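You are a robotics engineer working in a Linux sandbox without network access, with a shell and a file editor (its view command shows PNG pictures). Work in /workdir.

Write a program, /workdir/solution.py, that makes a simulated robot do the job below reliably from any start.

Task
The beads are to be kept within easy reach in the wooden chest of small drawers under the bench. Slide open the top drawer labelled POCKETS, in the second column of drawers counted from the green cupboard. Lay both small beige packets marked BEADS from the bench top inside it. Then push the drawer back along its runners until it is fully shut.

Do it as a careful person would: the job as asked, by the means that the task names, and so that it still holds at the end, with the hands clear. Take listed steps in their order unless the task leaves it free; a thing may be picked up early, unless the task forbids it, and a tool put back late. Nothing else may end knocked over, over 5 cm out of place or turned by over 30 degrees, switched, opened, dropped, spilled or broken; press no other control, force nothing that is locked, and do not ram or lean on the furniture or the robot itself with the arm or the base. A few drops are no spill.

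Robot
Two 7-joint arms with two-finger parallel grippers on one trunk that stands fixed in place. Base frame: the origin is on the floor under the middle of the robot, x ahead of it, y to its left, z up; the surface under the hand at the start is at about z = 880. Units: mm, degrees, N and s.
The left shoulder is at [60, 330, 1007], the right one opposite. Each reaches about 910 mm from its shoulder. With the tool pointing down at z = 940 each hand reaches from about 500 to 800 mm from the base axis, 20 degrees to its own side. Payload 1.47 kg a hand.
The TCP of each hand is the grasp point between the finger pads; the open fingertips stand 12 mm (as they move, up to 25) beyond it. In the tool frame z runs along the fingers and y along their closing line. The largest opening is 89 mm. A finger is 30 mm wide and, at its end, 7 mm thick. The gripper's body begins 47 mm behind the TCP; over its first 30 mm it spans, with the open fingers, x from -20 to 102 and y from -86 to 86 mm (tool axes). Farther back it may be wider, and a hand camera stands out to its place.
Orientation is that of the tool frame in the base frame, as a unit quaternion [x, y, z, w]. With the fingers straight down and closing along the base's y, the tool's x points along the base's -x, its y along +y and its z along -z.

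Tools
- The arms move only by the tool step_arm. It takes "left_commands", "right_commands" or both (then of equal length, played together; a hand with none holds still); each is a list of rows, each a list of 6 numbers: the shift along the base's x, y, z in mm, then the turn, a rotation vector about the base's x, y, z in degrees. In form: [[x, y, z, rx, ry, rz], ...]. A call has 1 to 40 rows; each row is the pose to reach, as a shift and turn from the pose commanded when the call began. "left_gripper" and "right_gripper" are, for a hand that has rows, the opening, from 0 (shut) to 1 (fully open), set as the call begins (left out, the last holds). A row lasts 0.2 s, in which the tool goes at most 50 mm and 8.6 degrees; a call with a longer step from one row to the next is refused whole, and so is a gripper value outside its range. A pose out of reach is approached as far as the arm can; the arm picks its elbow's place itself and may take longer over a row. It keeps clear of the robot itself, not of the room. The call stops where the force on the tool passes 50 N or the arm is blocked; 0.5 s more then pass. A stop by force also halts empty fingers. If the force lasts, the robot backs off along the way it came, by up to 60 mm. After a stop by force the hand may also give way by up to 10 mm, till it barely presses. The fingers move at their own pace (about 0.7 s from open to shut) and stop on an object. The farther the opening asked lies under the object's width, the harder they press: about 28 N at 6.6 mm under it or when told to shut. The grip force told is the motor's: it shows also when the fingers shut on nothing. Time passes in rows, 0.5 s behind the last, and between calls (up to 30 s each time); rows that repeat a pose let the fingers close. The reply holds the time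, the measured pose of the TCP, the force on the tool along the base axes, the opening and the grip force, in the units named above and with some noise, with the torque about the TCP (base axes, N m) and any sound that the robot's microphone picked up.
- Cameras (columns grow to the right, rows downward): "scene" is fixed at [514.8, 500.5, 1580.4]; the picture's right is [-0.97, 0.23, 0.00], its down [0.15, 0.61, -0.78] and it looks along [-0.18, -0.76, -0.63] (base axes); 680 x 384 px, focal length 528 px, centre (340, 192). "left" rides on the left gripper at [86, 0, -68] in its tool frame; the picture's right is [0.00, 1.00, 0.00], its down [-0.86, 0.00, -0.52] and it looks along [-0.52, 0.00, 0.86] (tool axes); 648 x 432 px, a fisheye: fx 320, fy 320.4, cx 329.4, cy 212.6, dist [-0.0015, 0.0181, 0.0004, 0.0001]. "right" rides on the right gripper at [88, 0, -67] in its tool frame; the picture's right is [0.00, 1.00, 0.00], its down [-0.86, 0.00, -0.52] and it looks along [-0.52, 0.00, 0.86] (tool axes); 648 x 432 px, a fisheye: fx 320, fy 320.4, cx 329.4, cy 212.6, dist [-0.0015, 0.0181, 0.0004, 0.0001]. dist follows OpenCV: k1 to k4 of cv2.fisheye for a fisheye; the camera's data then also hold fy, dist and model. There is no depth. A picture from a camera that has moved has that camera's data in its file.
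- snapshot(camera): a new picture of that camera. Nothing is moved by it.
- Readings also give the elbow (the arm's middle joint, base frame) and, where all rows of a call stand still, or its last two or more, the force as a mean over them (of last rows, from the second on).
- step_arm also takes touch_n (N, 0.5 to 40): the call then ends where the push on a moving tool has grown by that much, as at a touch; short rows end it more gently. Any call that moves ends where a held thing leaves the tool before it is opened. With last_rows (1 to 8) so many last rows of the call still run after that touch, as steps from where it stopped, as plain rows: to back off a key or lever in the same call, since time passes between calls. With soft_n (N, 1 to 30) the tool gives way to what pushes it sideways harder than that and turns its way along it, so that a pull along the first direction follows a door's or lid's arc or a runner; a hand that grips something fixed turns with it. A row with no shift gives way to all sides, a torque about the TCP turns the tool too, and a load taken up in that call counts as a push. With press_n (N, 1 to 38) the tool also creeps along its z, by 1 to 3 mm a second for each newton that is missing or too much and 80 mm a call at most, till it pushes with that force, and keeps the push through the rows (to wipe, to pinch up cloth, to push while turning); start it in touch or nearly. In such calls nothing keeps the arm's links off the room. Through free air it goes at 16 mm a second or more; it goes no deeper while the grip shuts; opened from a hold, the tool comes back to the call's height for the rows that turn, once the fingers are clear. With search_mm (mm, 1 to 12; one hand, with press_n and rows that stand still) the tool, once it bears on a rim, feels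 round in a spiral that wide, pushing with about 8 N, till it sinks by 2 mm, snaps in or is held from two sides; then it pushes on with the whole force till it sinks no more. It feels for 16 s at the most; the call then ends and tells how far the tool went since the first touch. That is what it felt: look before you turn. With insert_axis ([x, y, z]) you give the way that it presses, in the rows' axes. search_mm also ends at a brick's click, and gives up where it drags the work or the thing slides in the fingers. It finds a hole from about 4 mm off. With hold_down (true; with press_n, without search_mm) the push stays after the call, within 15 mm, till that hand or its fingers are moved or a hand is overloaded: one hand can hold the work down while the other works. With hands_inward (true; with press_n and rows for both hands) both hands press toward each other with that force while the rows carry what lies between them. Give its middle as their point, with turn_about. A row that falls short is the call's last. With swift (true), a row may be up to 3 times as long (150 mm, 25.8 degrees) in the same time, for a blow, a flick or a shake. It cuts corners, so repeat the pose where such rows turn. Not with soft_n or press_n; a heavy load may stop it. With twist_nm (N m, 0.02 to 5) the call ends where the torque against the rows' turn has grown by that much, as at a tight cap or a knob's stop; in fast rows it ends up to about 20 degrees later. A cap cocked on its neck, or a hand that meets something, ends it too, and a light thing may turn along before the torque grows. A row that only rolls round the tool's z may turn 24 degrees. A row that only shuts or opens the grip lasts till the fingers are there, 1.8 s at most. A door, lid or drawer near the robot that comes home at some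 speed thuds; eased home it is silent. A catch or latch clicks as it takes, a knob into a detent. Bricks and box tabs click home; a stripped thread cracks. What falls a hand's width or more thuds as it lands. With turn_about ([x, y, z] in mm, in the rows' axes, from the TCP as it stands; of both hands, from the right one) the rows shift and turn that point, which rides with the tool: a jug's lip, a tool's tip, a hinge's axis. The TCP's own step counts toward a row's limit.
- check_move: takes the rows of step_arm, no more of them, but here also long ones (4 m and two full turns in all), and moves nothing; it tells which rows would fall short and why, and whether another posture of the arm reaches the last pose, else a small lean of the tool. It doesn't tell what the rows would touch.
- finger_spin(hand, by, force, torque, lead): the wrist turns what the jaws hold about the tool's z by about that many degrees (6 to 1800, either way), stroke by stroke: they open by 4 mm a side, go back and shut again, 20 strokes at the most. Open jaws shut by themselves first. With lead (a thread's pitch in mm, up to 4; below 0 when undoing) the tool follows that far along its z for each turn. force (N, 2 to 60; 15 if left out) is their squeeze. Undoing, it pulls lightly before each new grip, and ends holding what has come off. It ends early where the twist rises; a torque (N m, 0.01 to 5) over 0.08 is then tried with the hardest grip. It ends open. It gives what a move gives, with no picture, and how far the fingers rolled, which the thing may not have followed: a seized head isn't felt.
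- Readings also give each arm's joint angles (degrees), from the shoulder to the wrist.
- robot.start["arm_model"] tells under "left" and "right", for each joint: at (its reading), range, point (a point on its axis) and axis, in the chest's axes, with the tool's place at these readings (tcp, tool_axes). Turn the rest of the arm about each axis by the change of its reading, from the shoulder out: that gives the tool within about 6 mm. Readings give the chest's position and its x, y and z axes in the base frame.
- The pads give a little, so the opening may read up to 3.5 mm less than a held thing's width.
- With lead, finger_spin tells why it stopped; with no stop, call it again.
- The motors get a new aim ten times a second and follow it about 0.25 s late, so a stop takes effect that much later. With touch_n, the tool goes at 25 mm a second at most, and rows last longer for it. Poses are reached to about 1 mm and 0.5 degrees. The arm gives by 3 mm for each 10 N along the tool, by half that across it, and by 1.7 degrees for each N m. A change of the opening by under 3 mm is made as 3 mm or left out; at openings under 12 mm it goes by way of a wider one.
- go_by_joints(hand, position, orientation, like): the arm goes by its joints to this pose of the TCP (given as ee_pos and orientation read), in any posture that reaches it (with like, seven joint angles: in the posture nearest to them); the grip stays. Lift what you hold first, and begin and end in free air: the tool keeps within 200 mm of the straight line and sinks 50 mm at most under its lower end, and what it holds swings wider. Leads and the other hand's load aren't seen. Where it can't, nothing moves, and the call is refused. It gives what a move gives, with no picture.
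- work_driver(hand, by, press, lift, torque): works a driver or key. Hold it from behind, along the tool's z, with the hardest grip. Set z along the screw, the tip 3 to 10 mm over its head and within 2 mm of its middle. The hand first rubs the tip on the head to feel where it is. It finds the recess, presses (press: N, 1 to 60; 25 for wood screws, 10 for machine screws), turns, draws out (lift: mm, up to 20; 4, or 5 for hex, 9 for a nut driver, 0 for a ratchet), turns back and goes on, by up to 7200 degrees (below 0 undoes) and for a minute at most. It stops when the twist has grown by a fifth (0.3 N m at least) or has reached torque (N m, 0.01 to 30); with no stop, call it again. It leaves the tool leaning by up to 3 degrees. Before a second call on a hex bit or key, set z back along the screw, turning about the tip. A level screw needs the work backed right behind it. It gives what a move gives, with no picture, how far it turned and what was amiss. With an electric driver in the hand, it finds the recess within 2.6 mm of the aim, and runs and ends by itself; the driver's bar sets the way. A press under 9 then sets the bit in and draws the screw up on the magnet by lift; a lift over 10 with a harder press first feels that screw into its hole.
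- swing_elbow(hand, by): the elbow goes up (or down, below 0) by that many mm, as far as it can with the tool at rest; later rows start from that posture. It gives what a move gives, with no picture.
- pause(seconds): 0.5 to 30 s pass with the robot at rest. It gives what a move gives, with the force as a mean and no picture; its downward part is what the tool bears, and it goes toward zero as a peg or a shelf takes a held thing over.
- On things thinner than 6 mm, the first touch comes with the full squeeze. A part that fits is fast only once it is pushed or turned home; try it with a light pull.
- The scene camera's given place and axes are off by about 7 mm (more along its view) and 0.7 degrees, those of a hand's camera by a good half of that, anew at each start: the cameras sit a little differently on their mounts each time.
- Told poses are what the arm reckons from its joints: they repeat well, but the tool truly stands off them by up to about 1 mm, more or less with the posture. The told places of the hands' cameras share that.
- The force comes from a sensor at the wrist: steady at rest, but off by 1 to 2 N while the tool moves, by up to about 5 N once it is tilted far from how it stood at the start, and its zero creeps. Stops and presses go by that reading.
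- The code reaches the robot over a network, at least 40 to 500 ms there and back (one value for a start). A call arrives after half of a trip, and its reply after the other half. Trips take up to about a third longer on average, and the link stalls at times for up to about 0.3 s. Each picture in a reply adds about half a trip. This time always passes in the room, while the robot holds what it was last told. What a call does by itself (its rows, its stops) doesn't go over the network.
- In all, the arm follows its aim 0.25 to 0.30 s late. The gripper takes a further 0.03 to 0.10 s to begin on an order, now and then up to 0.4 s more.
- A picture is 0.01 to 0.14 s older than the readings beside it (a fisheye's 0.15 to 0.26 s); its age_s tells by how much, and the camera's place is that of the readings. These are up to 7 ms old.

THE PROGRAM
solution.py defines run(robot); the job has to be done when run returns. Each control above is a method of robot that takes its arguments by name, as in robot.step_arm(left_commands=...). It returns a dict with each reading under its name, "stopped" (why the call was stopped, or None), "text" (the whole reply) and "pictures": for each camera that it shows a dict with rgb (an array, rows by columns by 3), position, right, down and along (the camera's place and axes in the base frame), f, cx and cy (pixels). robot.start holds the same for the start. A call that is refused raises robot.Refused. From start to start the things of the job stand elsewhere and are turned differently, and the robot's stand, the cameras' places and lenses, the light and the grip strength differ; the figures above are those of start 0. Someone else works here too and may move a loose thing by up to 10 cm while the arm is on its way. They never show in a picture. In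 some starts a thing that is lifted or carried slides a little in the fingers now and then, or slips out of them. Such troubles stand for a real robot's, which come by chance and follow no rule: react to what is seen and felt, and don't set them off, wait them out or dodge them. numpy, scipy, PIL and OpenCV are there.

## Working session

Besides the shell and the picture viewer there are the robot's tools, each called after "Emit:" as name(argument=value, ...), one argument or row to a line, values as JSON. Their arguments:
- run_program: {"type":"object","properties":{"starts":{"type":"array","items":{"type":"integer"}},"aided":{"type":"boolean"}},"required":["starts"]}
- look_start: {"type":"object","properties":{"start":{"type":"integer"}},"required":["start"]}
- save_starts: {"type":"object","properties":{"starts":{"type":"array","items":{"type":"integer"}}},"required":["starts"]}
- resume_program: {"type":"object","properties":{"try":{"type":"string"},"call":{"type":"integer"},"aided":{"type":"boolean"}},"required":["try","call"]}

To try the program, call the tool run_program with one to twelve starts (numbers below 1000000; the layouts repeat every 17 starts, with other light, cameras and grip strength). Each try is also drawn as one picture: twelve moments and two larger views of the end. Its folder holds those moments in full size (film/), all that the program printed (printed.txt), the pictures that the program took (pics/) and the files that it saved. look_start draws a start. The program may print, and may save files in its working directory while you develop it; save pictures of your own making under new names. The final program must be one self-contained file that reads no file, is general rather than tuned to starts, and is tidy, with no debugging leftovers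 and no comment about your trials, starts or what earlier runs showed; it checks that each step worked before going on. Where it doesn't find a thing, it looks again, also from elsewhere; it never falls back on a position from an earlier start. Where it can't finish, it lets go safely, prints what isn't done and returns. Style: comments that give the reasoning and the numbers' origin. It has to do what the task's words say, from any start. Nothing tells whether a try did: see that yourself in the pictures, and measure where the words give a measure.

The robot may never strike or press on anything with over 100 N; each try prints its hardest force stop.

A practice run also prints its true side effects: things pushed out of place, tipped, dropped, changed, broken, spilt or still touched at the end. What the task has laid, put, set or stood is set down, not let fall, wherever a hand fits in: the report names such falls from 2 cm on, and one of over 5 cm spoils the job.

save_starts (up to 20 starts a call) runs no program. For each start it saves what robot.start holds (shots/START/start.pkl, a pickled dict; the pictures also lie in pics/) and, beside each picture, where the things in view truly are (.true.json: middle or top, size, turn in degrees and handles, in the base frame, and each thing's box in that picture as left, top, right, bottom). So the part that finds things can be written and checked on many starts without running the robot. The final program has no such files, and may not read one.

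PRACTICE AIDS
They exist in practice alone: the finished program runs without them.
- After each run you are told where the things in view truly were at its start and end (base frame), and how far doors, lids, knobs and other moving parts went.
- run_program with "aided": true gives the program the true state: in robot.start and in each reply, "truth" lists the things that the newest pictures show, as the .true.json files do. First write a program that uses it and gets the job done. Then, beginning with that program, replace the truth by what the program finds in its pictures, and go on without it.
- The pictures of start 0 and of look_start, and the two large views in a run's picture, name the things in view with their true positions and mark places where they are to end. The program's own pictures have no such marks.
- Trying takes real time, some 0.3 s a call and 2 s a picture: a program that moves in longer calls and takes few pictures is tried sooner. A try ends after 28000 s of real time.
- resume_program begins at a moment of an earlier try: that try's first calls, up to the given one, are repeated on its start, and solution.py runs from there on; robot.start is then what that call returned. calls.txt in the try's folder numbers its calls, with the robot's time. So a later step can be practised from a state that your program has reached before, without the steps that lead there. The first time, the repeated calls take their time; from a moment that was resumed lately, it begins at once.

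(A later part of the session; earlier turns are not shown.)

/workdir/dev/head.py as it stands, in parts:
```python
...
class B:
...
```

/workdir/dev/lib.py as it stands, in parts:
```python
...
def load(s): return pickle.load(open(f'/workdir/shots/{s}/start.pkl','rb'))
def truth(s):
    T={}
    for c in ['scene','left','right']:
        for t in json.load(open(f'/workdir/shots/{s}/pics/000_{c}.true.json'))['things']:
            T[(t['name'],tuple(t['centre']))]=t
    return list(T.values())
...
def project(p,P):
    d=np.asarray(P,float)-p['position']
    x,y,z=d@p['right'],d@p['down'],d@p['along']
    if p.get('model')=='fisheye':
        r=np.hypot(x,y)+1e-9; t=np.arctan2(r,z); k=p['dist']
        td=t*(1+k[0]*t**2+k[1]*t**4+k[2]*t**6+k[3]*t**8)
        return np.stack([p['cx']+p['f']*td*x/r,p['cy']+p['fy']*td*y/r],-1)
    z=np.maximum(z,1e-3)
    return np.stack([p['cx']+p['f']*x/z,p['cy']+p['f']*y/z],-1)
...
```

View /workdir/m.png

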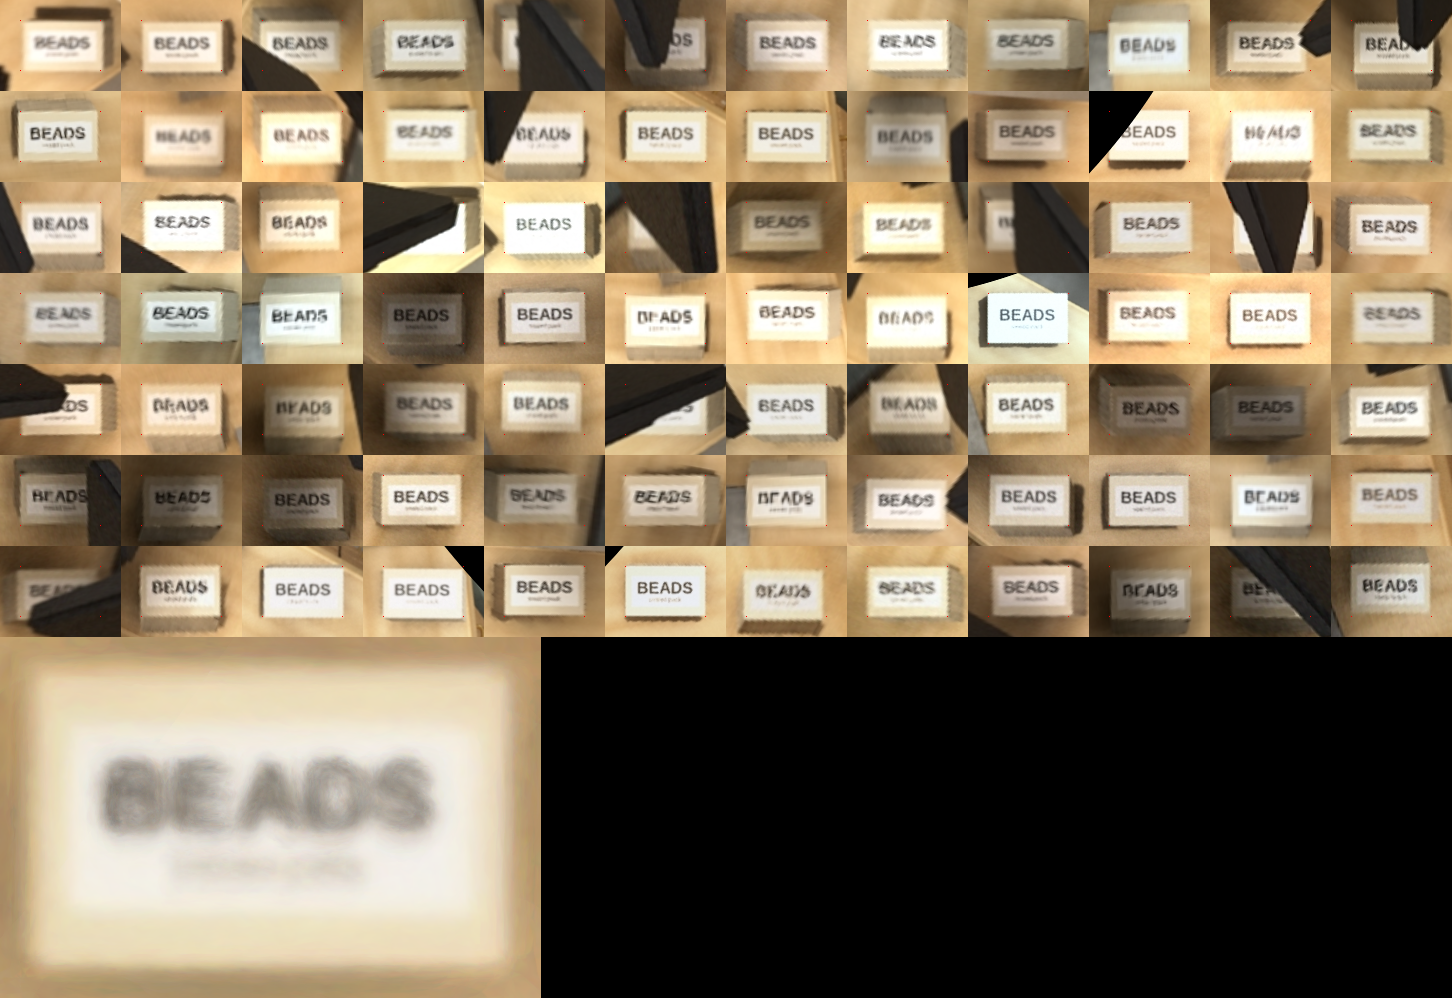

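```bash
mkdir -p /workdir/dev/parts; cd /workdir/dev; cat > parts/10_head.py <<'E'
"""Open the POCKETS drawer, lay both BEADS packets in it, and shut it again.

Everything is found with the two hand cameras and by touch; the scene camera is
not used, because the arms often block its view. Units are mm, degrees and N.

Most of the work is done in the *bench frame*: its origin lies on the floor under
the middle of the shut drawer's handle, x points into the bench, y to the left
along it and z up. A *pose* is (x, y, z, yaw, roll, pitch), see tool_axes().
"""
import itertools
from collections import namedtuple

import cv2
import numpy as np
from scipy.ndimage import map_coordinates, maximum_filter
from scipy.spatial.transform import Rotation

# Sizes of the furniture, measured by touch and in rectified pictures.
BENCH_Z = 880.0           # the bench top, as the task gives it
BENCH_THICKNESS = 40.0
EDGE_X = -30.0            # the bench top overhangs the handle's bar
FRONT_X = 30.0            # the drawer's front stands this far behind the bar
COLUMN_PITCH = 260.5
LABEL_Z = 782.0           # labels of the top row
ROW_PITCH = 151.0
LABEL_SIZE = (70.0, 20.0)
LABEL_OVER_BAR = 39.0
BAR_THICKNESS = 10.0
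FLOOR_Z = 699.0           # the drawer's floor
INNER_FRONT_X = 57.0      # inside of the drawer's front wall, from the bar
INNER_HALF_WIDTH = 109.0
PACKET = (80.0, 50.0, 18.0)

# Outline of an open finger as its own camera sees it (tool frame, the +y finger).
FINGER_OUTLINE = np.array([
    [-13.1, 43.9, -25.6], [-13.1, 44.3, 10.0], [14.9, 43.2, 8.0], [15.9, 46.0, 9.6],
    [15.9, 51.4, 9.5], [15.9, 51.5, -5.8], [15.9, 52.4, -7.4], [15.9, 52.6, -27.7]])
FULL_OPENING = 89.0

UP = np.array([0.0, 0.0, 1.0])


class Failed(Exception):
    """A step did not work, also when it was tried again."""


def heading(degrees):
    """The level unit vector at this angle from the x axis."""
    return np.array([np.cos(np.radians(degrees)), np.sin(np.radians(degrees)), 0.0])


def wrap(degrees, period=360.0):
    return (degrees + period / 2) % period - period / 2


def tool_axes(yaw, roll, pitch):
    """The tool's axes as columns. With no roll or pitch the fingers point down and
    the camera stands out towards heading(yaw). Roll tips them along their closing
    line; pitch then turns them about that line, towards the camera."""
    return Rotation.from_euler("ZXY", [yaw, 180 + roll, pitch], degrees=True).as_matrix()


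def tip_length(opening):
    """How far the fingertips stand beyond the TCP: they swing forward as they shut."""
    return float(np.interp(opening, [0, 30, 50, 64, 89], [24.2, 24.2, 22.5, 20.0, 12.0]))


class Frame:
    """A level frame, placed in the base frame."""

    def __init__(self, origin=(0.0, 0.0, 0.0), yaw=0.0):
        self.origin, self.yaw = np.array(origin, float), yaw
        self.axes = np.column_stack([heading(yaw), heading(yaw + 90), UP])

    def to_base(self, points):
        return np.asarray(points, float) @ self.axes.T + self.origin

    def from_base(self, points):
        return (np.asarray(points, float) - self.origin) @ self.axes

    def pose(self, point, yaw, roll=0.0, pitch=0.0):
        """A pose of this frame as a pose of the base frame."""
        return np.r_[self.to_base(point), yaw + self.yaw, roll, pitch]

    def shifted(self, x, y):
        return Frame(self.to_base([x, y, 0.0]), self.yaw)


E
cat > parts/20_see.py <<'E'
# ----------------------------------------------------------------------------------
# Pictures
# ----------------------------------------------------------------------------------

class View:
    """One fisheye picture of a hand camera, with the hand's own parts masked."""

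    def __init__(self, picture, tcp, axes, opening, mount_error=(0.0, 0.0, 0.0)):
        self.picture, self.tcp, self.axes = picture, tcp, axes
        self.position = picture["position"] + axes @ np.asarray(mount_error)
        self.camera_axes = np.column_stack([picture[k] for k in ("right", "down", "along")])
        # In logarithms, shade and exposure only add a constant.
        self.log = np.log(picture["rgb"].astype(np.float32) + 8)
        self.clear = self._clear_pixels(opening)

    def project(self, points):
        x, y, z = np.moveaxis((points - self.position) @ self.camera_axes, -1, 0)
        off_axis = np.hypot(x, y) + 1e-9
        angle = np.arctan2(off_axis, z)
        bent = angle * np.polyval([*self.picture["dist"][::-1], 1.0], angle ** 2) / off_axis
        return np.stack([self.picture["cx"] + self.picture["f"] * bent * x,
                         self.picture["cy"] + self.picture["fy"] * bent * y], -1)

    def project_tool(self, points):
        return self.project(self.tcp + points @ self.axes.T)

    def _clear_pixels(self, opening):
        rows, columns = np.indices(self.log.shape[:2])
        # The lens's image circle ends about 350 px from its centre.
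        radius = np.hypot(columns - self.picture["cx"], rows - self.picture["cy"])
        clear = (radius < 345).astype(np.float32)
        pad, tip = opening / 2, tip_length(opening)
        finger = ((-17, 18), (pad - 3, pad + 11), (tip - 42, tip))
        linkage = ((-17, 18), (pad - 3, pad + 45), (-70, tip - 38))
        body = ((-30, 30), (-5, 56), (-70, -42))
        for box, side in itertools.product((finger, linkage, body), (1, -1)):
            corners = np.array(list(itertools.product(*box))) * [1, side, 1]
            cv2.fillConvexPoly(clear, cv2.convexHull(self.project_tool(corners).astype(np.int32)), 0)
        return clear

    def sample(self, points):
        """Log colours at a 2-D array of base-frame points, and which of them are seen."""
        pixels = self.project(points).astype(np.float32)
        return (cv2.remap(self.log, pixels, None, cv2.INTER_LINEAR, borderMode=cv2.BORDER_REPLICATE),
                cv2.remap(self.clear, pixels, None, cv2.INTER_LINEAR) > 0.99)


def paleness(colours):
    """Blue over red: about -0.6 on wood, -0.3 on a packet, 0 on a label, in any shade."""
    return colours[..., 2] - colours[..., 0]


def span(low, high, step):
    return np.arange(low, high + step / 2, step, dtype=float)


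def level_grid(xs, ys, z):
    """Points of a level plane as seen from above: x to the right, y growing with the row."""
    return np.stack(np.broadcast_arrays(xs[None, :], ys[:, None], float(z)), -1)


def upright_grid(x, ys, zs):
    return np.stack(np.broadcast_arrays(float(x), ys[None, :], zs[:, None]), -1)


def mount_error(view):
    """How far the camera sits from its told place (tool axes), and how well that fits.

    The error is some 4 mm, too much for a 10 mm bar. The open black fingers are a
    target at a known place: the camera is shifted until their outline lies on a
    step from dark to bright all round.
    """
    points, tangents = [], []
    for side in (1, -1):
        outline = FINGER_OUTLINE * [1, side, 1]
        for a, b in zip(outline, outline[1:]):
            count = max(2, int(np.linalg.norm(b - a) / 1.5))
            points += [a + (b - a) * (i + 0.5) / count for i in range(count)]
            tangents += [(b - a) * side] * count
    points = np.array(points)
    tangents = view.project_tool(points + 0.01 * np.array(tangents)) - view.project_tool(points)
    outward = tangents[:, ::-1] * [1, -1] / np.linalg.norm(tangents, axis=1)[:, None]
    brightness = cv2.GaussianBlur(view.log.max(axis=2), (0, 0), 0.8)
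    error = np.zeros(3)
    for step, count, pixels in ((1.5, 9, 3.0), (0.5, 4, 1.5), (0.2, 3, 1.5)):
        trials = error + step * np.array(list(itertools.product(range(-count, count + 1), repeat=3)))
        at = view.project_tool(points - trials[:, None])
        outside, inside = (map_coordinates(brightness, (at + s * outward).T[::-1], order=1, mode="nearest")
                           for s in (pixels, -pixels))
        fits = np.tanh((outside - inside) / 0.5).mean(axis=0)
        error = trials[fits.argmax()]
    return error, fits.max()


def correlate(image, template, mask, noise):
    """Normalised correlation with a masked template, at every pixel. Contrast below
    `noise` scores low, so that blank wood matches nothing."""
    weights = (mask / mask.sum()).astype(np.float32)
    template = template - (template * weights).sum()
    template /= np.sqrt((template ** 2 * weights).sum())
    image = image - image.mean()
    variance = cv2.filter2D(image ** 2, -1, weights) - cv2.filter2D(image, -1, weights) ** 2
    return cv2.filter2D(image, -1, (template * weights).astype(np.float32)) / np.sqrt(
        np.maximum(variance, 0) + noise ** 2)


def inside(along, across, length, width, soft):
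    """1 within a centred rectangle and 0 outside it, with an edge `soft` mm wide."""
    depth = np.minimum(length / 2 - np.abs(along), width / 2 - np.abs(across))
    return np.clip(0.5 + depth / soft, 0, 1)


def lettering(word, along, up, length, height, blur):
    """Ink (0 to 1) of a centred word in bold capitals, at the given places of its label."""
    ink = np.zeros((200, 900), np.uint8)
    cv2.putText(ink, word, (20, 150), cv2.FONT_HERSHEY_SIMPLEX, 4, 255, 16)
    x, y, w, h = cv2.boundingRect(ink)
    ink = cv2.GaussianBlur(ink.astype(np.float32) / 255, (0, 0), blur * w / length, sigmaY=blur * h / height)
    return map_coordinates(ink, [y - 0.5 + h * (0.5 - up / height), x - 0.5 + w * (0.5 + along / length)], order=1)


# ----------------------------------------------------------------------------------
# Finding the bench, the drawer and the packets
# ----------------------------------------------------------------------------------

def edge_strength(views, yaw, distances):
    """How much each line across heading(yaw) looks like the bench's front edge.

    Going into the bench the picture turns brighter twice: from the shaded fronts
    to the board's face, and from that to its top. Steps are capped, so that length
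    counts rather than contrast.
    """
    frame, strength = Frame(yaw=yaw), np.zeros(len(distances))
    for view in views:
        camera = frame.from_base(view.position)
        for z in (BENCH_Z, BENCH_Z - BENCH_THICKNESS):
            line = frame.to_base(level_grid(distances, camera[1] + span(-400, 400, 20), z))
            (near, near_seen), (far, far_seen) = (view.sample(line + s * frame.axes[:, 0]) for s in (-2.5, 2.5))
            wood = paleness(far) < -0.15
            steps = np.tanh((far - near)[..., 0] / 0.15) * (near_seen & far_seen & wood)
            strength += steps.sum(axis=0) * ((distances > camera[0]) | (z == BENCH_Z))
    return strength


def find_bench(views):
    """A frame whose x axis meets the bench edge squarely at EDGE_X, or None."""
    yaw, distance = 0.0, 600.0
    for yaws, distances in ((span(-75, 75, 1.0), span(-400, 400, 4.0)),
                            (span(-1.5, 1.5, 0.1), span(-16, 16, 0.5))):
        table = np.array([edge_strength(views, yaw + a, distance + distances) for a in yaws])
        row, column = np.unravel_index(table.argmax(), table.shape)
        yaw, distance = yaw + yaws[row], distance + distances[column]
    # One edge seen over a third of the searched length is the least to go by.
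    return Frame(heading(yaw) * (distance - EDGE_X), yaw) if table.max() > 14 else None


def find_column(views, bench):
    """y of the second column of drawers from the green cupboard, or None.

    The white labels give the columns' places, and the colour of the fronts tells
    where the cupboard ends and the chest begins.
    """
    step = 2.0
    ys, zs = span(-1400, 1400, step), span(420, 800, step)
    rows = [np.abs(zs - (LABEL_Z - i * ROW_PITCH)).argmin() for i in range(3)]
    along, up = np.meshgrid(span(-50, 50, step), span(-18, 18, step))
    label = inside(along, up, *LABEL_SIZE, soft=6)
    labels, green, wood, seen = np.zeros((4, len(ys)))
    for view in views:
        if bench.from_base(view.position)[0] > EDGE_X - 100:
            continue  # the bench top hides the fronts from here
        colours, clear = view.sample(bench.to_base(upright_grid(FRONT_X, ys, zs)))
        match = correlate(paleness(colours), label, np.ones_like(label), 0.05) * clear
        labels += (np.maximum(maximum_filter(match, (9, 1))[rows], 0) ** 2).sum(axis=0)
        clear &= (zs < 680)[:, None]  # higher up, the overhang may be in the way
        greenness = colours[..., 1] - colours[..., 0]
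        green += ((greenness > -0.06) & clear).sum(axis=0)
        wood += ((greenness < -0.13) & clear).sum(axis=0)
        seen += clear.sum(axis=0)

    def share(counts, low, high):
        part = (ys > min(low, high)) & (ys < max(low, high))
        return counts[part].sum() / (seen[part].sum() + 1000)

    comb = sum(np.interp(ys + i * COLUMN_PITCH, ys, labels) for i in range(-5, 6))
    phase = ys[np.where(np.abs(ys) <= COLUMN_PITCH / 2, comb, 0).argmax()]
    best, found = 0.0, None
    for y, towards in itertools.product(phase + COLUMN_PITCH * span(-3, 3, 1), (-1, 1)):
        border = y + towards * 1.5 * COLUMN_PITCH
        cupboard, chest = share(green, border, border + towards * 400), share(wood, y, border)
        if min(cupboard, chest) > 0.4 and cupboard + chest > best:
            best, found = cupboard + chest, y
    return found


Packet = namedtuple("Packet", "centre yaw score")


def packet_match(colours, step, yaw):
    """Match, at every pixel of a level grid, with a packet whose length lies along
    heading(yaw): a pale top, a white label of 67 x 32 mm, and on that the word, 55 x
    11 mm and 4 mm off the middle. Both colour and word have to fit."""
    x, y = np.meshgrid(*[span(-60, 60, step)] * 2)
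    (c, s, _), (length, width, _) = heading(yaw), PACKET
    along, up = c * x + s * y, c * y - s * x
    pale = inside(along, up, length, width, 3) + inside(along, up, 67, 32, 3)
    colour = correlate(paleness(colours), pale, inside(along, up, length + 14, width + 14, step), 0.02)
    ink = lettering("BEADS", along, up - 4, 55, 11, max(1.0, step))
    word = correlate(colours[..., 1], -ink, inside(along, up, 66, 31, step), 0.02)
    return np.sqrt(np.maximum(colour, 0) * np.maximum(word, 0))


def find_packets(view, bench, xs, ys, floor):
    """The packets that lie at height `floor` within the ranges xs and ys, best first."""
    top = floor + PACKET[2]
    grid = level_grid(span(xs[0] - 40, xs[1] + 40, 2.0), span(ys[0] - 40, ys[1] + 40, 2.0), top)
    colours, clear = view.sample(bench.to_base(grid))
    yaws = span(0, 350, 10)
    matches = np.array([packet_match(colours, 2.0, yaw) for yaw in yaws])
    best = np.pad((matches.max(axis=0) * clear)[20:-20, 20:-20], 20)
    peaks = np.argwhere((best == maximum_filter(best, 21)) & (best > 0.45))
    packets = []
    for row, column in peaks:
        close = level_grid(span(-56, 56, 1.0), span(-56, 56, 1.0), 0) + grid[row, column]
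        colours, _ = view.sample(bench.to_base(close))
        near = yaws[matches[:, row, column].argmax()] + span(-8, 8, 1)
        fine = np.array([packet_match(colours, 1.0, yaw)[50:63, 50:63] for yaw in near])
        turn, i, j = np.unravel_index(fine.argmax(), fine.shape)
        if fine.max() > MIN_PACKET_SCORE:
            packets.append(Packet(close[50 + i, 50 + j], near[turn], fine.max()))
    return sorted(packets, key=lambda packet: -packet.score)


MIN_PACKET_SCORE = 0.3
E
cat parts/10_head.py parts/20_see.py > sol.py; cat > t1.py <<'E'
import lib,time,sys,numpy as np
from sol import *
np.set_printoptions(precision=1,suppress=True,linewidth=200)
def views(d):
    out=[]
    for h in('left','right'):
        a=(d['pictures'][h],np.array(d[h+'_ee_pos']),Rotation.from_quat(d[h+'_orientation']).as_matrix(),d[h+'_width'])
        e,f=mount_error(View(*a));out.append(View(*a,e))
    return out
if __name__=='__main__':
  E=[]
  for s in range(51):
    d=lib.load(s);t0=time.time();V=views(d);H,u,v=lib.frame(s)
    b=find_bench(V);y=find_column(V,b);h=b.from_base(H);ey=b.yaw-np.degrees(np.arctan2(u[1],u[0]))
    e=(ey,h[0],np.nan if y is None else y-h[1]);E.append(e)
    if not(abs(ey)<.5 and abs(h[0])<4 and abs(e[2])<6):print(s,np.array(e),'%.1fs'%(time.time()-t0))
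  print(np.nanmean(E,0),np.nanstd(E,0)*10,time.time()-t0)
E
python3 t1.py
```

```text
1 [-0.3  1.3 -7.4] 0.9s
6 [ 0.6  1.7 -4.1] 0.9s
18 [ 0.  -0.5 -6.5] 0.9s
21 [ 0.   1.  -6.5] 0.9s
30 [-0.6 -3.4 -1.3] 0.9s
33 [-0.7  0.4 -3.3] 1.0s
34 [  0.8   3.5 -18.2] 0.9s
43 [ 0.1 -0.1 -7.5] 0.9s
45 [-0.5 -2.5  0.3] 0.9s
46 [-0.6  6.8  1.3] 0.9s
[-0.   0.7 -1.7] [ 2.7 17.2 39.1] 0.858828067779541
```

```bash
cd /workdir/dev; cat > t2.py <<'E'
from t1 import *
TP=[];FP=[];miss=0
for s in range(51):
    d=lib.load(s);V=views(d);H,u,v=lib.frame(s);B=Frame([H[0],H[1],0],np.degrees(np.arctan2(u[1],u[0])))
    T=[(B.from_base(t['centre']),t['yaw']-B.yaw) for t in lib.truth(s) if 'beads' in t['name']]
    if s in(0,17,34,1,18):print(s,T)
    for w in V:
        t0=time.time();P=find_packets(w,B,(-20,400),(-650,500),880);dt=time.time()-t0
        for p in P:
            k=min(T,key=lambda t:np.linalg.norm(t[0][:2]-p.centre[:2]));e=p.centre[:2]-k[0][:2]
            if np.linalg.norm(e)<15: TP.append((p.score,*e,wrap(p.yaw-k[1]),np.linalg.norm(B.to_base(p.centre)-w.position)))
            else: FP.append((round(p.score,2),s,p.centre[:2].tolist()))
        for t in T:
            c,cl=w.sample(B.to_base(level_grid(span(-30,30,5),span(-30,30,5),9)+t[0]))
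            if cl.all() and not any(np.linalg.norm(t[0][:2]-p.centre[:2])<15 for p in P):print('miss',s,t,np.linalg.norm(B.to_base(t[0])-w.position))
TP=np.array(TP);np.set_printoptions(precision=2)
print(dt,len(TP),np.sort(TP[:,0])[:20],np.median(TP[:,0]));near=TP[TP[:,4]<480];print(near.mean(0),near.std(0),np.abs(near).max(0),near[:,0].min());print(len(FP),sorted(FP)[::-1][:12])
E
python3 t2.py
```

```text
0 [(array([ 24. , -45.3, 889. ]), np.float64(-124.0)), (array([  50.2, -153.4,  889. ]), np.float64(-76.0))]
1 [(array([101.,  17., 889.]), np.float64(-131.0)), (array([  36., -298.,  889.]), np.float64(73.0))]
17 [(array([ 24. , -45.3, 889. ]), np.float64(-124.0)), (array([  50.2, -153.4,  889. ]), np.float64(-76.0))]
18 [(array([101.,  17., 889.]), np.float64(-131.0)), (array([  36., -298.,  889.]), np.float64(73.0))]
34 [(array([ 24. , -45.3, 889. ]), np.float64(-124.0)), (array([  50.2, -153.4,  889. ]), np.float64(-76.0))]
3.009600877761841 160 [0.51 0.52 0.61 0.62 0.64 0.65 0.67 0.68 0.68 0.69 0.7  0.71 0.72 0.72 0.72 0.72 0.72 0.73 0.75 0.75] 0.8769710958003998
[  0.87  -0.68  -0.77   2.3  410.35] [ 0.07  2.2   1.45 19.91 54.53] [  0.94   6.     4.   178.   477.97] 0.515507698059082
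786 [(np.float32(0.59), 23, [24.0, -604.0]), (np.float32(0.57), 6, [-16.0, -541.0]), (np.float32(0.56), 2, [235.0, 0.0]), (np.float32(0.55), 20, [47.0, -654.0]), (np.float32(0.55), 5, [-5.0, -422.0]), (np.float32(0.55), 3, [-11.0, -648.0]), (np.float32(0.54), 48, [4.0, -583.0]), (np.float32(0.54), 36, [248.0, -52.0]), (np.float32(0.54), 22, [80.0, 382.0]), (np.float32(0.54), 19, [241.0, -49.0]), (np.float32(0.54), 16, [181.0, -76.0]), (np.float32(0.54), 11, [157.0, -170.0])]
```

```bash
cd /workdir/dev; python3 - <<'E'
s=open('parts/20_see.py').read()
s=s.replace("(best > 0.45)","(best > 0.55)").replace("""        if fine.max() > MIN_PACKET_SCORE:""","""        if fine.max() > 0.68:  # packets score about 0.85; felt, film and the press under 0.6""").replace("\n\nMIN_PACKET_SCORE = 0.3\n","")
open('parts/20_see.py','w').write(s+"\n\n")
E
cat > parts/30_hand.py <<'E'
# ----------------------------------------------------------------------------------
# Arms
# ----------------------------------------------------------------------------------

# From the arm model: the wrist's pivot lies 247 mm behind the TCP and 76 mm to the
# side, and upper arm and forearm together are 649 mm long.
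WRIST_BACK, WRIST_SIDE, ARM_LENGTH = 247.0, 76.0, 649.0
# A resting hand stands out to its own side, above all that lies on the bench, so that
# neither it nor its elbow is in the other arm's way.
PARK_BEARING, PARK_RADIUS, PARK_Z = 60.0, 380.0, 1060.0


def interpolate(start, poses, step, turn):
    """Poses on the straight way through `poses`, `step` mm and `turn` degrees apart at most."""
    path = []
    for goal in poses:
        change = goal - start
        count = int(np.ceil(max(np.linalg.norm(change[:3]) / step, np.abs(change[3:]).sum() / turn, 1)))
        path += [start + change * (i + 1) / count for i in range(count)]
        start = goal
    return path


class Hand:
    """One arm with its gripper and camera. Its poses are in the base frame.

    Yaw is not wrapped but counts whole turns, so that moving from one yaw to the
    next never takes the wrist through its stop, which lies where the camera points
    back at the shoulder.
    """

    def __init__(self, robot, name):
        self.robot, self.name, self.reply = robot, name, robot.start
        model = robot.start["arm_model"][name]
        self.shoulder = np.add(robot.start["chest position"], model["point"][0])
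        # The first and the last joint are upright at the start; these are their senses.
        self.senses = np.sign([model["axis"][0][2], model["axis"][6][2]])
        wrist = self.senses[1] * self.read("joint angles")[6]
        self.pose = np.r_[self.read("ee_pos"), self.bearing(self.read("ee_pos")) + wrist, 0, 0]
        self.pose = self.measured()
        self.parked = False
        self.mount_error, self.mount_fit = np.zeros(3), 0.0
        self.first_view = self.view_of(robot.start)

    def read(self, what):
        return np.array(self.reply[f"{self.name}_{what}"])

    def axes(self):
        return Rotation.from_quat(self.read("orientation")).as_matrix()

    def measured(self):
        yaw, roll, pitch = Rotation.from_matrix(self.axes() * [1, -1, -1]).as_euler("ZXY", degrees=True)
        return np.r_[self.read("ee_pos"), self.pose[3] + wrap(yaw - self.pose[3]), roll, -pitch]

    def bearing(self, point):
        return np.degrees(np.arctan2(point[1] - self.shoulder[1], point[0] - self.shoulder[0]))

    def wrist_turn(self, pose):
        return pose[3] - self.bearing(pose)

    def wound(self, pose):
        """The same pose, with the count of turns that keeps the wrist within its stops."""
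        return np.r_[pose[:3], self.bearing(pose) + wrap(self.wrist_turn(pose)), pose[4:]]

    def stretch(self, pose):
        """The distance from shoulder to wrist that this pose needs."""
        along = tool_axes(*pose[3:])[:, 2]
        offset = pose[:3] - WRIST_BACK * along - self.shoulder
        return np.hypot(offset @ along, np.linalg.norm(np.cross(offset, along)) - WRIST_SIDE)

    def view_of(self, reply):
        """The reply's picture. The mount is measured anew until the fingers' outline
        was seen well, since a dark ground may hide part of it."""
        state = (reply["pictures"][self.name], self.read("ee_pos"), self.axes(), self.read("width"))
        if self.mount_fit < 0.75 and self.read("width") > FULL_OPENING - 1:
            error, fit = mount_error(View(*state))
            if fit > max(self.mount_fit, 0.5):
                self.mount_error, self.mount_fit = error, fit
        return View(*state, self.mount_error)

    def look(self):
        self.reply = self.robot.pause(seconds=0.5)  # a picture is up to 0.26 s old
        return self.view_of(self.robot.snapshot(camera=self.name))

    def commands(self, path):
        back = tool_axes(*self.pose[3:]).T
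        turns = [Rotation.from_matrix(tool_axes(*pose[3:]) @ back).as_rotvec(degrees=True) for pose in path]
        rows = [np.r_[pose[:3] - self.pose[:3], turn].tolist() for pose, turn in zip(path, turns)]
        return {f"{self.name}_commands": rows}

    def can_reach(self, poses):
        """Whether the arm gets through these poses without meeting a limit or the robot."""
        step, turn = 120.0, 25.0
        while len(path := interpolate(self.pose, poses, step, turn)) > 40:
            step, turn = 1.3 * step, 1.3 * turn
        try:
            return "fall short" not in self.robot.check_move(**self.commands(path))["text"]
        except self.robot.Refused:
            return False

    def move(self, *poses, step=40.0, turn=8.0, opening=None, touch=None):
        """Go through the poses, `step` mm to a row of 0.2 s. False if the move ended
        early: by a touch of `touch` N, a stop, a lost load or the arm's limits."""
        self.parked = False
        options = {} if touch is None else {"touch_n": touch}
        if opening is not None:
            options[f"{self.name}_gripper"] = min(opening / FULL_OPENING, 1.0)
        path = interpolate(self.pose, poses, step, turn)
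        while path:
            # A row's turn is counted from the call's start: keep it under half a turn.
            count = sum(np.abs(pose[3:] - self.pose[3:]).sum() < 170 for pose in path[:40])
            part, path = path[:count], path[count:]
            self.reply = self.robot.step_arm(**self.commands(part), **options)
            self.pose = part[-1]
            if self.reply["stopped"] or "out of reach" in self.reply["text"]:
                self.pose[3] = min(part, key=lambda pose: np.linalg.norm(pose[:3] - self.read("ee_pos")))[3]
                self.pose = self.measured()
                return False
            options.pop(f"{self.name}_gripper", None)
        return True

    def go(self, *poses, **options):
        """A move through free air, which has to arrive."""
        if not self.move(*poses, **options):
            raise Failed(f"the {self.name} hand did not get there: {self.reply['stopped'] or 'out of reach'}")
        # After a stop, the robot's aim may differ from what was assumed here.
        if np.linalg.norm(self.read("ee_pos") - self.pose[:3]) > 2.0:
            self.reply = self.robot.pause(seconds=0.5)
            self.pose = self.measured()
            self.move(poses[-1], step=10.0)

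    def shifted(self, shift):
        return self.pose + np.r_[shift, 0, 0, 0]

    def grip(self, opening):
        """Set the fingers, wait for them, and return the opening that they reached."""
        self.move(*[self.pose] * 3, opening=opening)
        return float(self.read("width"))

    def park(self):
        """Go to the resting place, with the elbow straight above the shoulder."""
        if self.parked:
            return
        bearing = PARK_BEARING * np.sign(self.shoulder[1])
        wrist = np.clip(self.wrist_turn(self.pose), -90, 90)
        place = np.r_[(self.shoulder + PARK_RADIUS * heading(bearing))[:2], PARK_Z, bearing + wrist, 0, 0]
        if self.can_reach([place]):
            self.move(place)  # the straight way is the one known to be free
        quaternion = Rotation.from_matrix(tool_axes(*place[3:])).as_quat()
        like = [self.senses[0] * bearing, 0, 0, 100, 0, 80, self.senses[1] * wrist]
        self.reply = self.robot.go_by_joints(hand=self.name, position=place[:3].tolist(),
                                             orientation=quaternion.tolist(), like=[float(q) for q in like])
        self.pose = place
        if np.linalg.norm(self.read("ee_pos") - place[:3]) > 20:
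            self.pose = self.measured()
            raise Failed(f"the {self.name} hand did not get to its resting place")
        self.parked = True


E
cat > parts/40_job.py <<'E'
# ----------------------------------------------------------------------------------
# The job
# ----------------------------------------------------------------------------------

PULL = 280.0
BAR_DEPTH = 10.0
BAR_Z = LABEL_Z - LABEL_OVER_BAR

HandleGrip = namedtuple("HandleGrip", "hand side pitch")


class Job:
    def __init__(self, robot):
        self.robot = robot
        self.hands = [Hand(robot, name) for name in ("left", "right")]
        self.bench = None
        self.bar_z = BAR_Z

    def handle_pose(self, grip, pulled, back=0.0):
        slope = np.interp(pulled, [50, 200], [30, 55])
        angles = (90.0 * grip.side, (slope - 90) * grip.side, grip.pitch)
        point = np.array([-pulled, 0, self.bar_z]) - (BAR_DEPTH + back) * tool_axes(*angles)[:, 2]
        return grip.hand.wound(self.bench.pose(point, *angles))

    def above(self, pose):
        return np.r_[pose[:2], 1020.0, pose[3], 0, 0]

    def choose_handle_grip(self):
        options = []
        for hand, side, pitch in itertools.product(self.hands, (1, -1), (0, 15, -15)):
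            grip = HandleGrip(hand, side, pitch)
            poses = [self.handle_pose(grip, pulled) for pulled in np.linspace(0, PULL, 6)]
            stretches = [hand.stretch(pose) for pose in poses]
            margin = min(ARM_LENGTH - max(stretches), min(stretches) - 230, 60)
            turn = max(abs(hand.wrist_turn(pose)) for pose in poses)
            look, off = self.handle_pose(grip, 0, 150), self.handle_pose(grip, PULL, 50)
            options.append((abs(pitch) + turn / 5 - margin, grip, [self.above(look), look, *poses, off, self.above(off)]))
        options.sort(key=lambda option: option[0])
        for cost, grip, path in options:
            print(grip.hand.name, grip[1:], round(cost), [round(grip.hand.stretch(p)) for p in path], self.robot.check_move(**grip.hand.commands(interpolate(grip.hand.pose, path, 150, 40)))["text"][:230])
        for _, grip, path in options:
            if grip.hand.can_reach(path):
                return grip


def run(robot):
    job = Job(robot)
    views = [hand.first_view for hand in job.hands]
    bench = find_bench(views)
    job.bench = bench.shifted(0, find_column(views, bench))
    for hand in job.hands:
        hand.park()
    grip = job.choose_handle_grip()
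    look = job.handle_pose(grip, 0, 150)
    grip.hand.go(job.above(look), look)
    grip.hand.look()
    grip.hand.go(job.handle_pose(grip, 0, 80))
    grip.hand.look()
E
cat > parts/90_debug.py <<'E'


# ---- development only ----
import builtins as _b
_log = open("log.txt", "w")
def print(*a):
    _b.print(*a, file=_log, flush=True)
class _Spy:
    def __init__(s, r): s._r = r; s.start = r.start; s.Refused = r.Refused; s.n = 0
    def __getattr__(s, name):
        def call(**k):
            s.n += 1
            try: r = getattr(s._r, name)(**k)
            except s._r.Refused as e:
                print("  [%d] %s REFUSED %s" % (s.n, name, e)); raise
            h = k.get("hand") or k.get("camera") or ("left" if "left_commands" in k else "right" if "right_commands" in k else None)
            extra = [l[:170] for l in r["text"].split("\n") if not l.startswith(("left_", "right_", "chest", "clock", "taken", "every row")) and "joints allow" not in l]
            if name in ("step_arm", "go_by_joints"):
                print("  [%d] %.0fs %s %s q%s F%s w%.1f/%.0f" % (s.n, r["clock"], h[0], np.round(r[h + "_ee_pos"], 1).tolist(), np.round(r[h + "_joint angles"]).astype(int).tolist(), r[h + "_force"], r[h + "_width"], r[h + "_grasp_force"]), *extra)
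            elif name == "snapshot":
                print("  [%d] snap %s" % (s.n, h), [(t["centre"], t["yaw"], t["tilt"]) for t in r.get("truth", []) if "beads" in t["name"]], [t["now"] for t in r.get("truth", []) if t["name"] == "pockets drawer"])
            elif extra: print("  [%d] %s" % (s.n, name), *extra)
            return r
        return call
_run = run
def run(robot):
    _run(_Spy(robot))
E
cat > build.sh <<'E'
cd /workdir/dev; cat parts/[1-8]*.py > sol.py
if [ "$1" = final ]; then cp sol.py ../solution.py; else cat sol.py parts/90_debug.py > ../solution.py; fi
python3 -c "import sol"
E
sh build.sh
```

```text
(no output)
```

Emit:
run_program(
  starts=[1,15,12,13],
)

```text
start 1: the program ran to its end; ended at 24 s after 26 calls; force stops 0; side effects: none; picture: runs/008_start1/film.png
truly, at the start (base frame, mm): pockets drawer middle [755.0, 219.0, 732.0], slid to 0.0 (shut 0.0, open 328.0); sealed beads packet middle [661.0, 236.0, 889.0], turned -131.0 degrees; sealed beads packet middle [596.0, -79.0, 889.0], turned 73.0 degrees; transfer film middle [640.0, 590.0, 880.0], turned -90.0 degrees
truly, at the end (base frame, mm): pockets drawer middle [755.0, 219.0, 732.0], slid to 0.0 (shut 0.0, open 328.0); sealed beads packet middle [661.0, 236.0, 889.0], turned -131.0 degrees; sealed beads packet middle [596.0, -79.0, 889.0], turned 73.0 degrees; collars drawer middle [755.0, 219.0, 581.0], slid to 0.0 (shut 0.0, open 328.0); wax drawer middle [755.0, -42.0, 732.0], slid to 0.0 (shut 0.0, open 328.0); hooks drawer middle [755.0, 480.0, 732.0], slid to 0.0 (shut 0.0, open 328.0); polish drawer middle [755.0, -42.0, 581.0], slid to 0.0 (shut 0.0, open 328.0); heat press heat dial middle [850.0, 70.0, 975.0], turned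 to 60.0 degrees (shut 0.0, open 120.0); transfer film middle [640.0, 690.0, 880.0], turned -90.0 degrees; transfer film middle [640.0, 590.0, 880.0], turned -90.0 degrees; snap fastener middle [620.0, 820.0, 883.0], turned -180.0 degrees; chalk drawer middle [755.0, 480.0, 581.0], slid to 0.0 (shut 0.0, open 328.0); cuffs drawer middle [755.0, 219.0, 431.0], slid to 0.0 (shut 0.0, open 328.0)
truly, parts that move: pockets drawer slides from 0 (shut) to 328 (open) mm: 0 at the start, 0 to 0 on the way, 0 at the end; heat press power key slides from 0 (shut) to 3 (open) mm: -0 at the start, -0 to -0 on the way, -0 at the end; wax drawer slides from 0 (shut) to 328 (open) mm: 0 at the start, 0 to 0 on the way, 0 at the end; collars drawer slides from 0 (shut) to 328 (open) mm: 0 at the start, 0 to 0 on the way, 0 at the end; hooks drawer slides from 0 (shut) to 328 (open) mm: 0 at the start, 0 to 0 on the way, 0 at the end; polish drawer slides from 0 (shut) to 328 (open) mm: 0 at the start, 0 to 0 on the way, 0 at the end; heat press heat dial turns from 0 (shut) to 120 (open) degrees: 60 at the start, 60 to 60 on the way, 60 at the end; chalk drawer slides from 0 (shut) to 328 (open) mm: 0 at the start, 0 to 0 on the way, 0 at the end

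start 15: the program crashed; ended at 19 s after 30 calls; force stops 0; side effects: none; picture: runs/008_start15/film.png
truly, at the start (base frame, mm): pockets drawer middle [705.0, 119.0, 732.0], slid to 0.0 (shut 0.0, open 328.0); sealed beads packet middle [572.0, -16.0, 889.0], turned -150.0 degrees; sealed beads packet middle [682.0, -184.0, 889.0], turned -108.0 degrees; stiff felt sleeve middle [590.0, -330.0, 882.0], turned -90.0 degrees; heat press power key middle [700.0, -30.0, 967.0], slid to -0.0 (shut 0.0, open 3.0); transfer film middle [590.0, 490.0, 880.0], turned -90.0 degrees; heat press platen middle [840.0, 180.0, 1139.0], turned to 0.0 degrees (shut 42.0, open 0.0)
truly, at the end (base frame, mm): pockets drawer middle [705.0, 119.0, 732.0], slid to 0.0 (shut 0.0, open 328.0); sealed beads packet middle [572.0, -16.0, 889.0], turned -150.0 degrees; sealed beads packet middle [682.0, -184.0, 889.0], turned -108.0 degrees; snap fastener middle [570.0, 720.0, 883.0], turned 180.0 degrees; transfer film middle [590.0, 590.0, 880.0], turned -90.0 degrees; stiff felt sleeve middle [590.0, -550.0, 882.0], turned -90.0 degrees; snap fastener middle [610.0, 720.0, 883.0], turned 180.0 degrees; transfer film middle [590.0, 490.0, 880.0], turned -90.0 degrees; leather cuff tab middle [600.0, 850.0, 881.0], turned -90.0 degrees; dusty loafer middle [590.0, -880.0, 922.0], turned 180.0 degrees; snap fastener middle [650.0, 720.0, 883.0], turned 180.0 degrees
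truly, parts that move: pockets drawer slides from 0 (shut) to 328 (open) mm: 0 at the start, 0 to 0 on the way, 0 at the end; heat press power key slides from 0 (shut) to 3 (open) mm: -0 at the start, -0 to -0 on the way, -0 at the end; heat press platen turns from 42 (shut) to 0 (open) degrees: 0 at the start, 0 to 0 on the way, 0 at the end
Traceback (most recent call last):
  File "solution.py", line 565, in run
    _run(_Spy(robot))
    ~~~~^^^^^^^^^^^^^
  File "solution.py", line 534, in run
    look = job.handle_pose(grip, 0, 150)
  File "solution.py", line 501, in handle_pose
    angles = (90.0 * grip.side, (slope - 90) * grip.side, grip.pitch)
                     ^^^^^^^^^
AttributeError: 'NoneType' object has no attribute 'side'

start 12: the program ran to its end; ended at 26 s after 25 calls; force stops 0; side effects: none; picture: runs/008_start12/film.png
truly, at the start (base frame, mm): pockets drawer middle [618.0, -450.0, 732.0], slid to 0.0 (shut 0.0, open 328.0); sealed beads packet middle [513.0, -298.0, 889.0], turned 49.0 degrees; sealed beads packet middle [352.0, -501.0, 889.0], turned 36.0 degrees; heat press power key middle [509.0, -552.0, 967.0], slid to -0.0 (shut 0.0, open 3.0); heat press heat dial middle [580.0, -622.0, 975.0], turned to 60.0 degrees (shut 0.0, open 120.0); heat press platen middle [756.0, -502.0, 1139.0], turned to 0.0 degrees (shut 42.0, open 0.0); stiff felt sleeve middle [219.0, -686.0, 882.0], turned -135.0 degrees; heat press middle [742.0, -573.0, 960.0], turned -135.0 degrees; wax drawer middle [434.0, -634.0, 732.0], slid to 0.0 (shut 0.0, open 328.0)
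truly, at the end (base frame, mm): pockets drawer middle [618.0, -450.0, 732.0], slid to 0.0 (shut 0.0, open 328.0); sealed beads packet middle [513.0, -298.0, 889.0], turned 49.0 degrees; sealed beads packet middle [352.0, -501.0, 889.0], turned 36.0 degrees; stiff felt sleeve middle [219.0, -686.0, 882.0], turned -135.0 degrees; heat press power key middle [509.0, -552.0, 967.0], slid to -0.0 (shut 0.0, open 3.0); stiff felt sleeve middle [64.0, -841.0, 882.0], turned -135.0 degrees; collars drawer middle [618.0, -450.0, 581.0], slid to 0.0 (shut 0.0, open 328.0); heat press heat dial middle [580.0, -622.0, 975.0], turned to 60.0 degrees (shut 0.0, open 120.0); wax drawer middle [434.0, -634.0, 732.0], slid to 0.0 (shut 0.0, open 328.0); hooks drawer middle [803.0, -266.0, 732.0], slid to 0.0 (shut 0.0, open 328.0); polish drawer middle [434.0, -634.0, 581.0], slid to 0.0 (shut 0.0, open 328.0); chalk drawer middle [803.0, -266.0, 581.0], slid to 0.0 (shut 0.0, open 328.0); cuffs drawer middle [618.0, -450.0, 431.0], slid to 0.0 (shut 0.0, open 328.0)
truly, parts that move: pockets drawer slides from 0 (shut) to 328 (open) mm: 0 at the start, 0 to 0 on the way, 0 at the end; heat press power key slides from 0 (shut) to 3 (open) mm: -0 at the start, -0 to -0 on the way, -0 at the end; heat press heat dial turns from 0 (shut) to 120 (open) degrees: 60 at the start, 60 to 60 on the way, 60 at the end; heat press platen turns from 42 (shut) to 0 (open) degrees: 0 at the start, 0 to 0 on the way, 0 at the end; wax drawer slides from 0 (shut) to 328 (open) mm: 0 at the start, 0 to 0 on the way, 0 at the end; collars drawer slides from 0 (shut) to 328 (open) mm: 0 at the start, 0 to 0 on the way, 0 at the end; hooks drawer slides from 0 (shut) to 328 (open) mm: 0 at the start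, 0 to 0 on the way, 0 at the end; polish drawer slides from 0 (shut) to 328 (open) mm: 0 at the start, 0 to 0 on the way, 0 at the end

start 13: the program ran to its end; ended at 27 s after 25 calls; force stops 0; side effects: none; picture: runs/008_start13/film.png
truly, at the start (base frame, mm): pockets drawer middle [866.0, -132.0, 732.0], slid to 0.0 (shut 0.0, open 328.0); sealed beads packet middle [726.0, -1.0, 889.0], turned -159.0 degrees; sealed beads packet middle [631.0, -173.0, 889.0], turned -66.0 degrees; stiff felt sleeve middle [467.0, -368.0, 882.0], turned -135.0 degrees; heat press power key middle [757.0, -233.0, 967.0], slid to -0.0 (shut 0.0, open 3.0); stiff felt sleeve middle [311.0, -523.0, 882.0], turned -135.0 degrees
truly, at the end (base frame, mm): pockets drawer middle [866.0, -132.0, 732.0], slid to 0.0 (shut 0.0, open 328.0); sealed beads packet middle [726.0, -1.0, 889.0], turned -159.0 degrees; sealed beads packet middle [631.0, -173.0, 889.0], turned -66.0 degrees; stiff felt sleeve middle [311.0, -523.0, 882.0], turned -135.0 degrees; dusty loafer middle [78.0, -757.0, 922.0], turned 135.0 degrees; shoe buffer power key middle [275.0, -897.0, 908.0], slid to -0.0 (shut 0.0, open 3.0); collars drawer middle [866.0, -132.0, 581.0], slid to 0.0 (shut 0.0, open 328.0); heat press power key middle [757.0, -233.0, 967.0], slid to -0.0 (shut 0.0, open 3.0); wax drawer middle [681.0, -316.0, 732.0], slid to 0.0 (shut 0.0, open 328.0); shoe buffer brush middle [262.0, -1039.0, 1050.0], turned to 0.0 degrees (shut 0.0, open 360.0); hooks drawer middle [1050.0, 53.0, 732.0], slid to 0.0 (shut 0.0, open 328.0); stiff felt sleeve middle [467.0, -368.0, 882.0], turned -135.0 degrees; transfer film middle [1047.0, 212.0, 880.0], turned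 -135.0 degrees; polish drawer middle [681.0, -316.0, 581.0], slid to 0.0 (shut 0.0, open 328.0); chalk drawer middle [1050.0, 53.0, 581.0], slid to 0.0 (shut 0.0, open 328.0); heat press heat dial middle [827.0, -304.0, 975.0], turned to 60.0 degrees (shut 0.0, open 120.0)
truly, parts that move: pockets drawer slides from 0 (shut) to 328 (open) mm: 0 at the start, 0 to 0 on the way, 0 at the end; heat press power key slides from 0 (shut) to 3 (open) mm: -0 at the start, -0 to -0 on the way, -0 at the end; collars drawer slides from 0 (shut) to 328 (open) mm: 0 at the start, 0 to 0 on the way, 0 at the end; wax drawer slides from 0 (shut) to 328 (open) mm: 0 at the start, 0 to 0 on the way, 0 at the end; hooks drawer slides from 0 (shut) to 328 (open) mm: 0 at the start, 0 to 0 on the way, 0 at the end; shoe buffer brush turns from 0 (shut) to 360 (open) degrees: 0 at the start, 0 to 0 on the way, 0 at the end; polish drawer slides from 0 (shut) to 328 (open) mm: 0 at the start, 0 to 0 on the way, 0 at the end; chalk drawer slides from 0 (shut) to 328 (open) mm: 0 at the start, 0 to 0 on the way, 0 at the end
```

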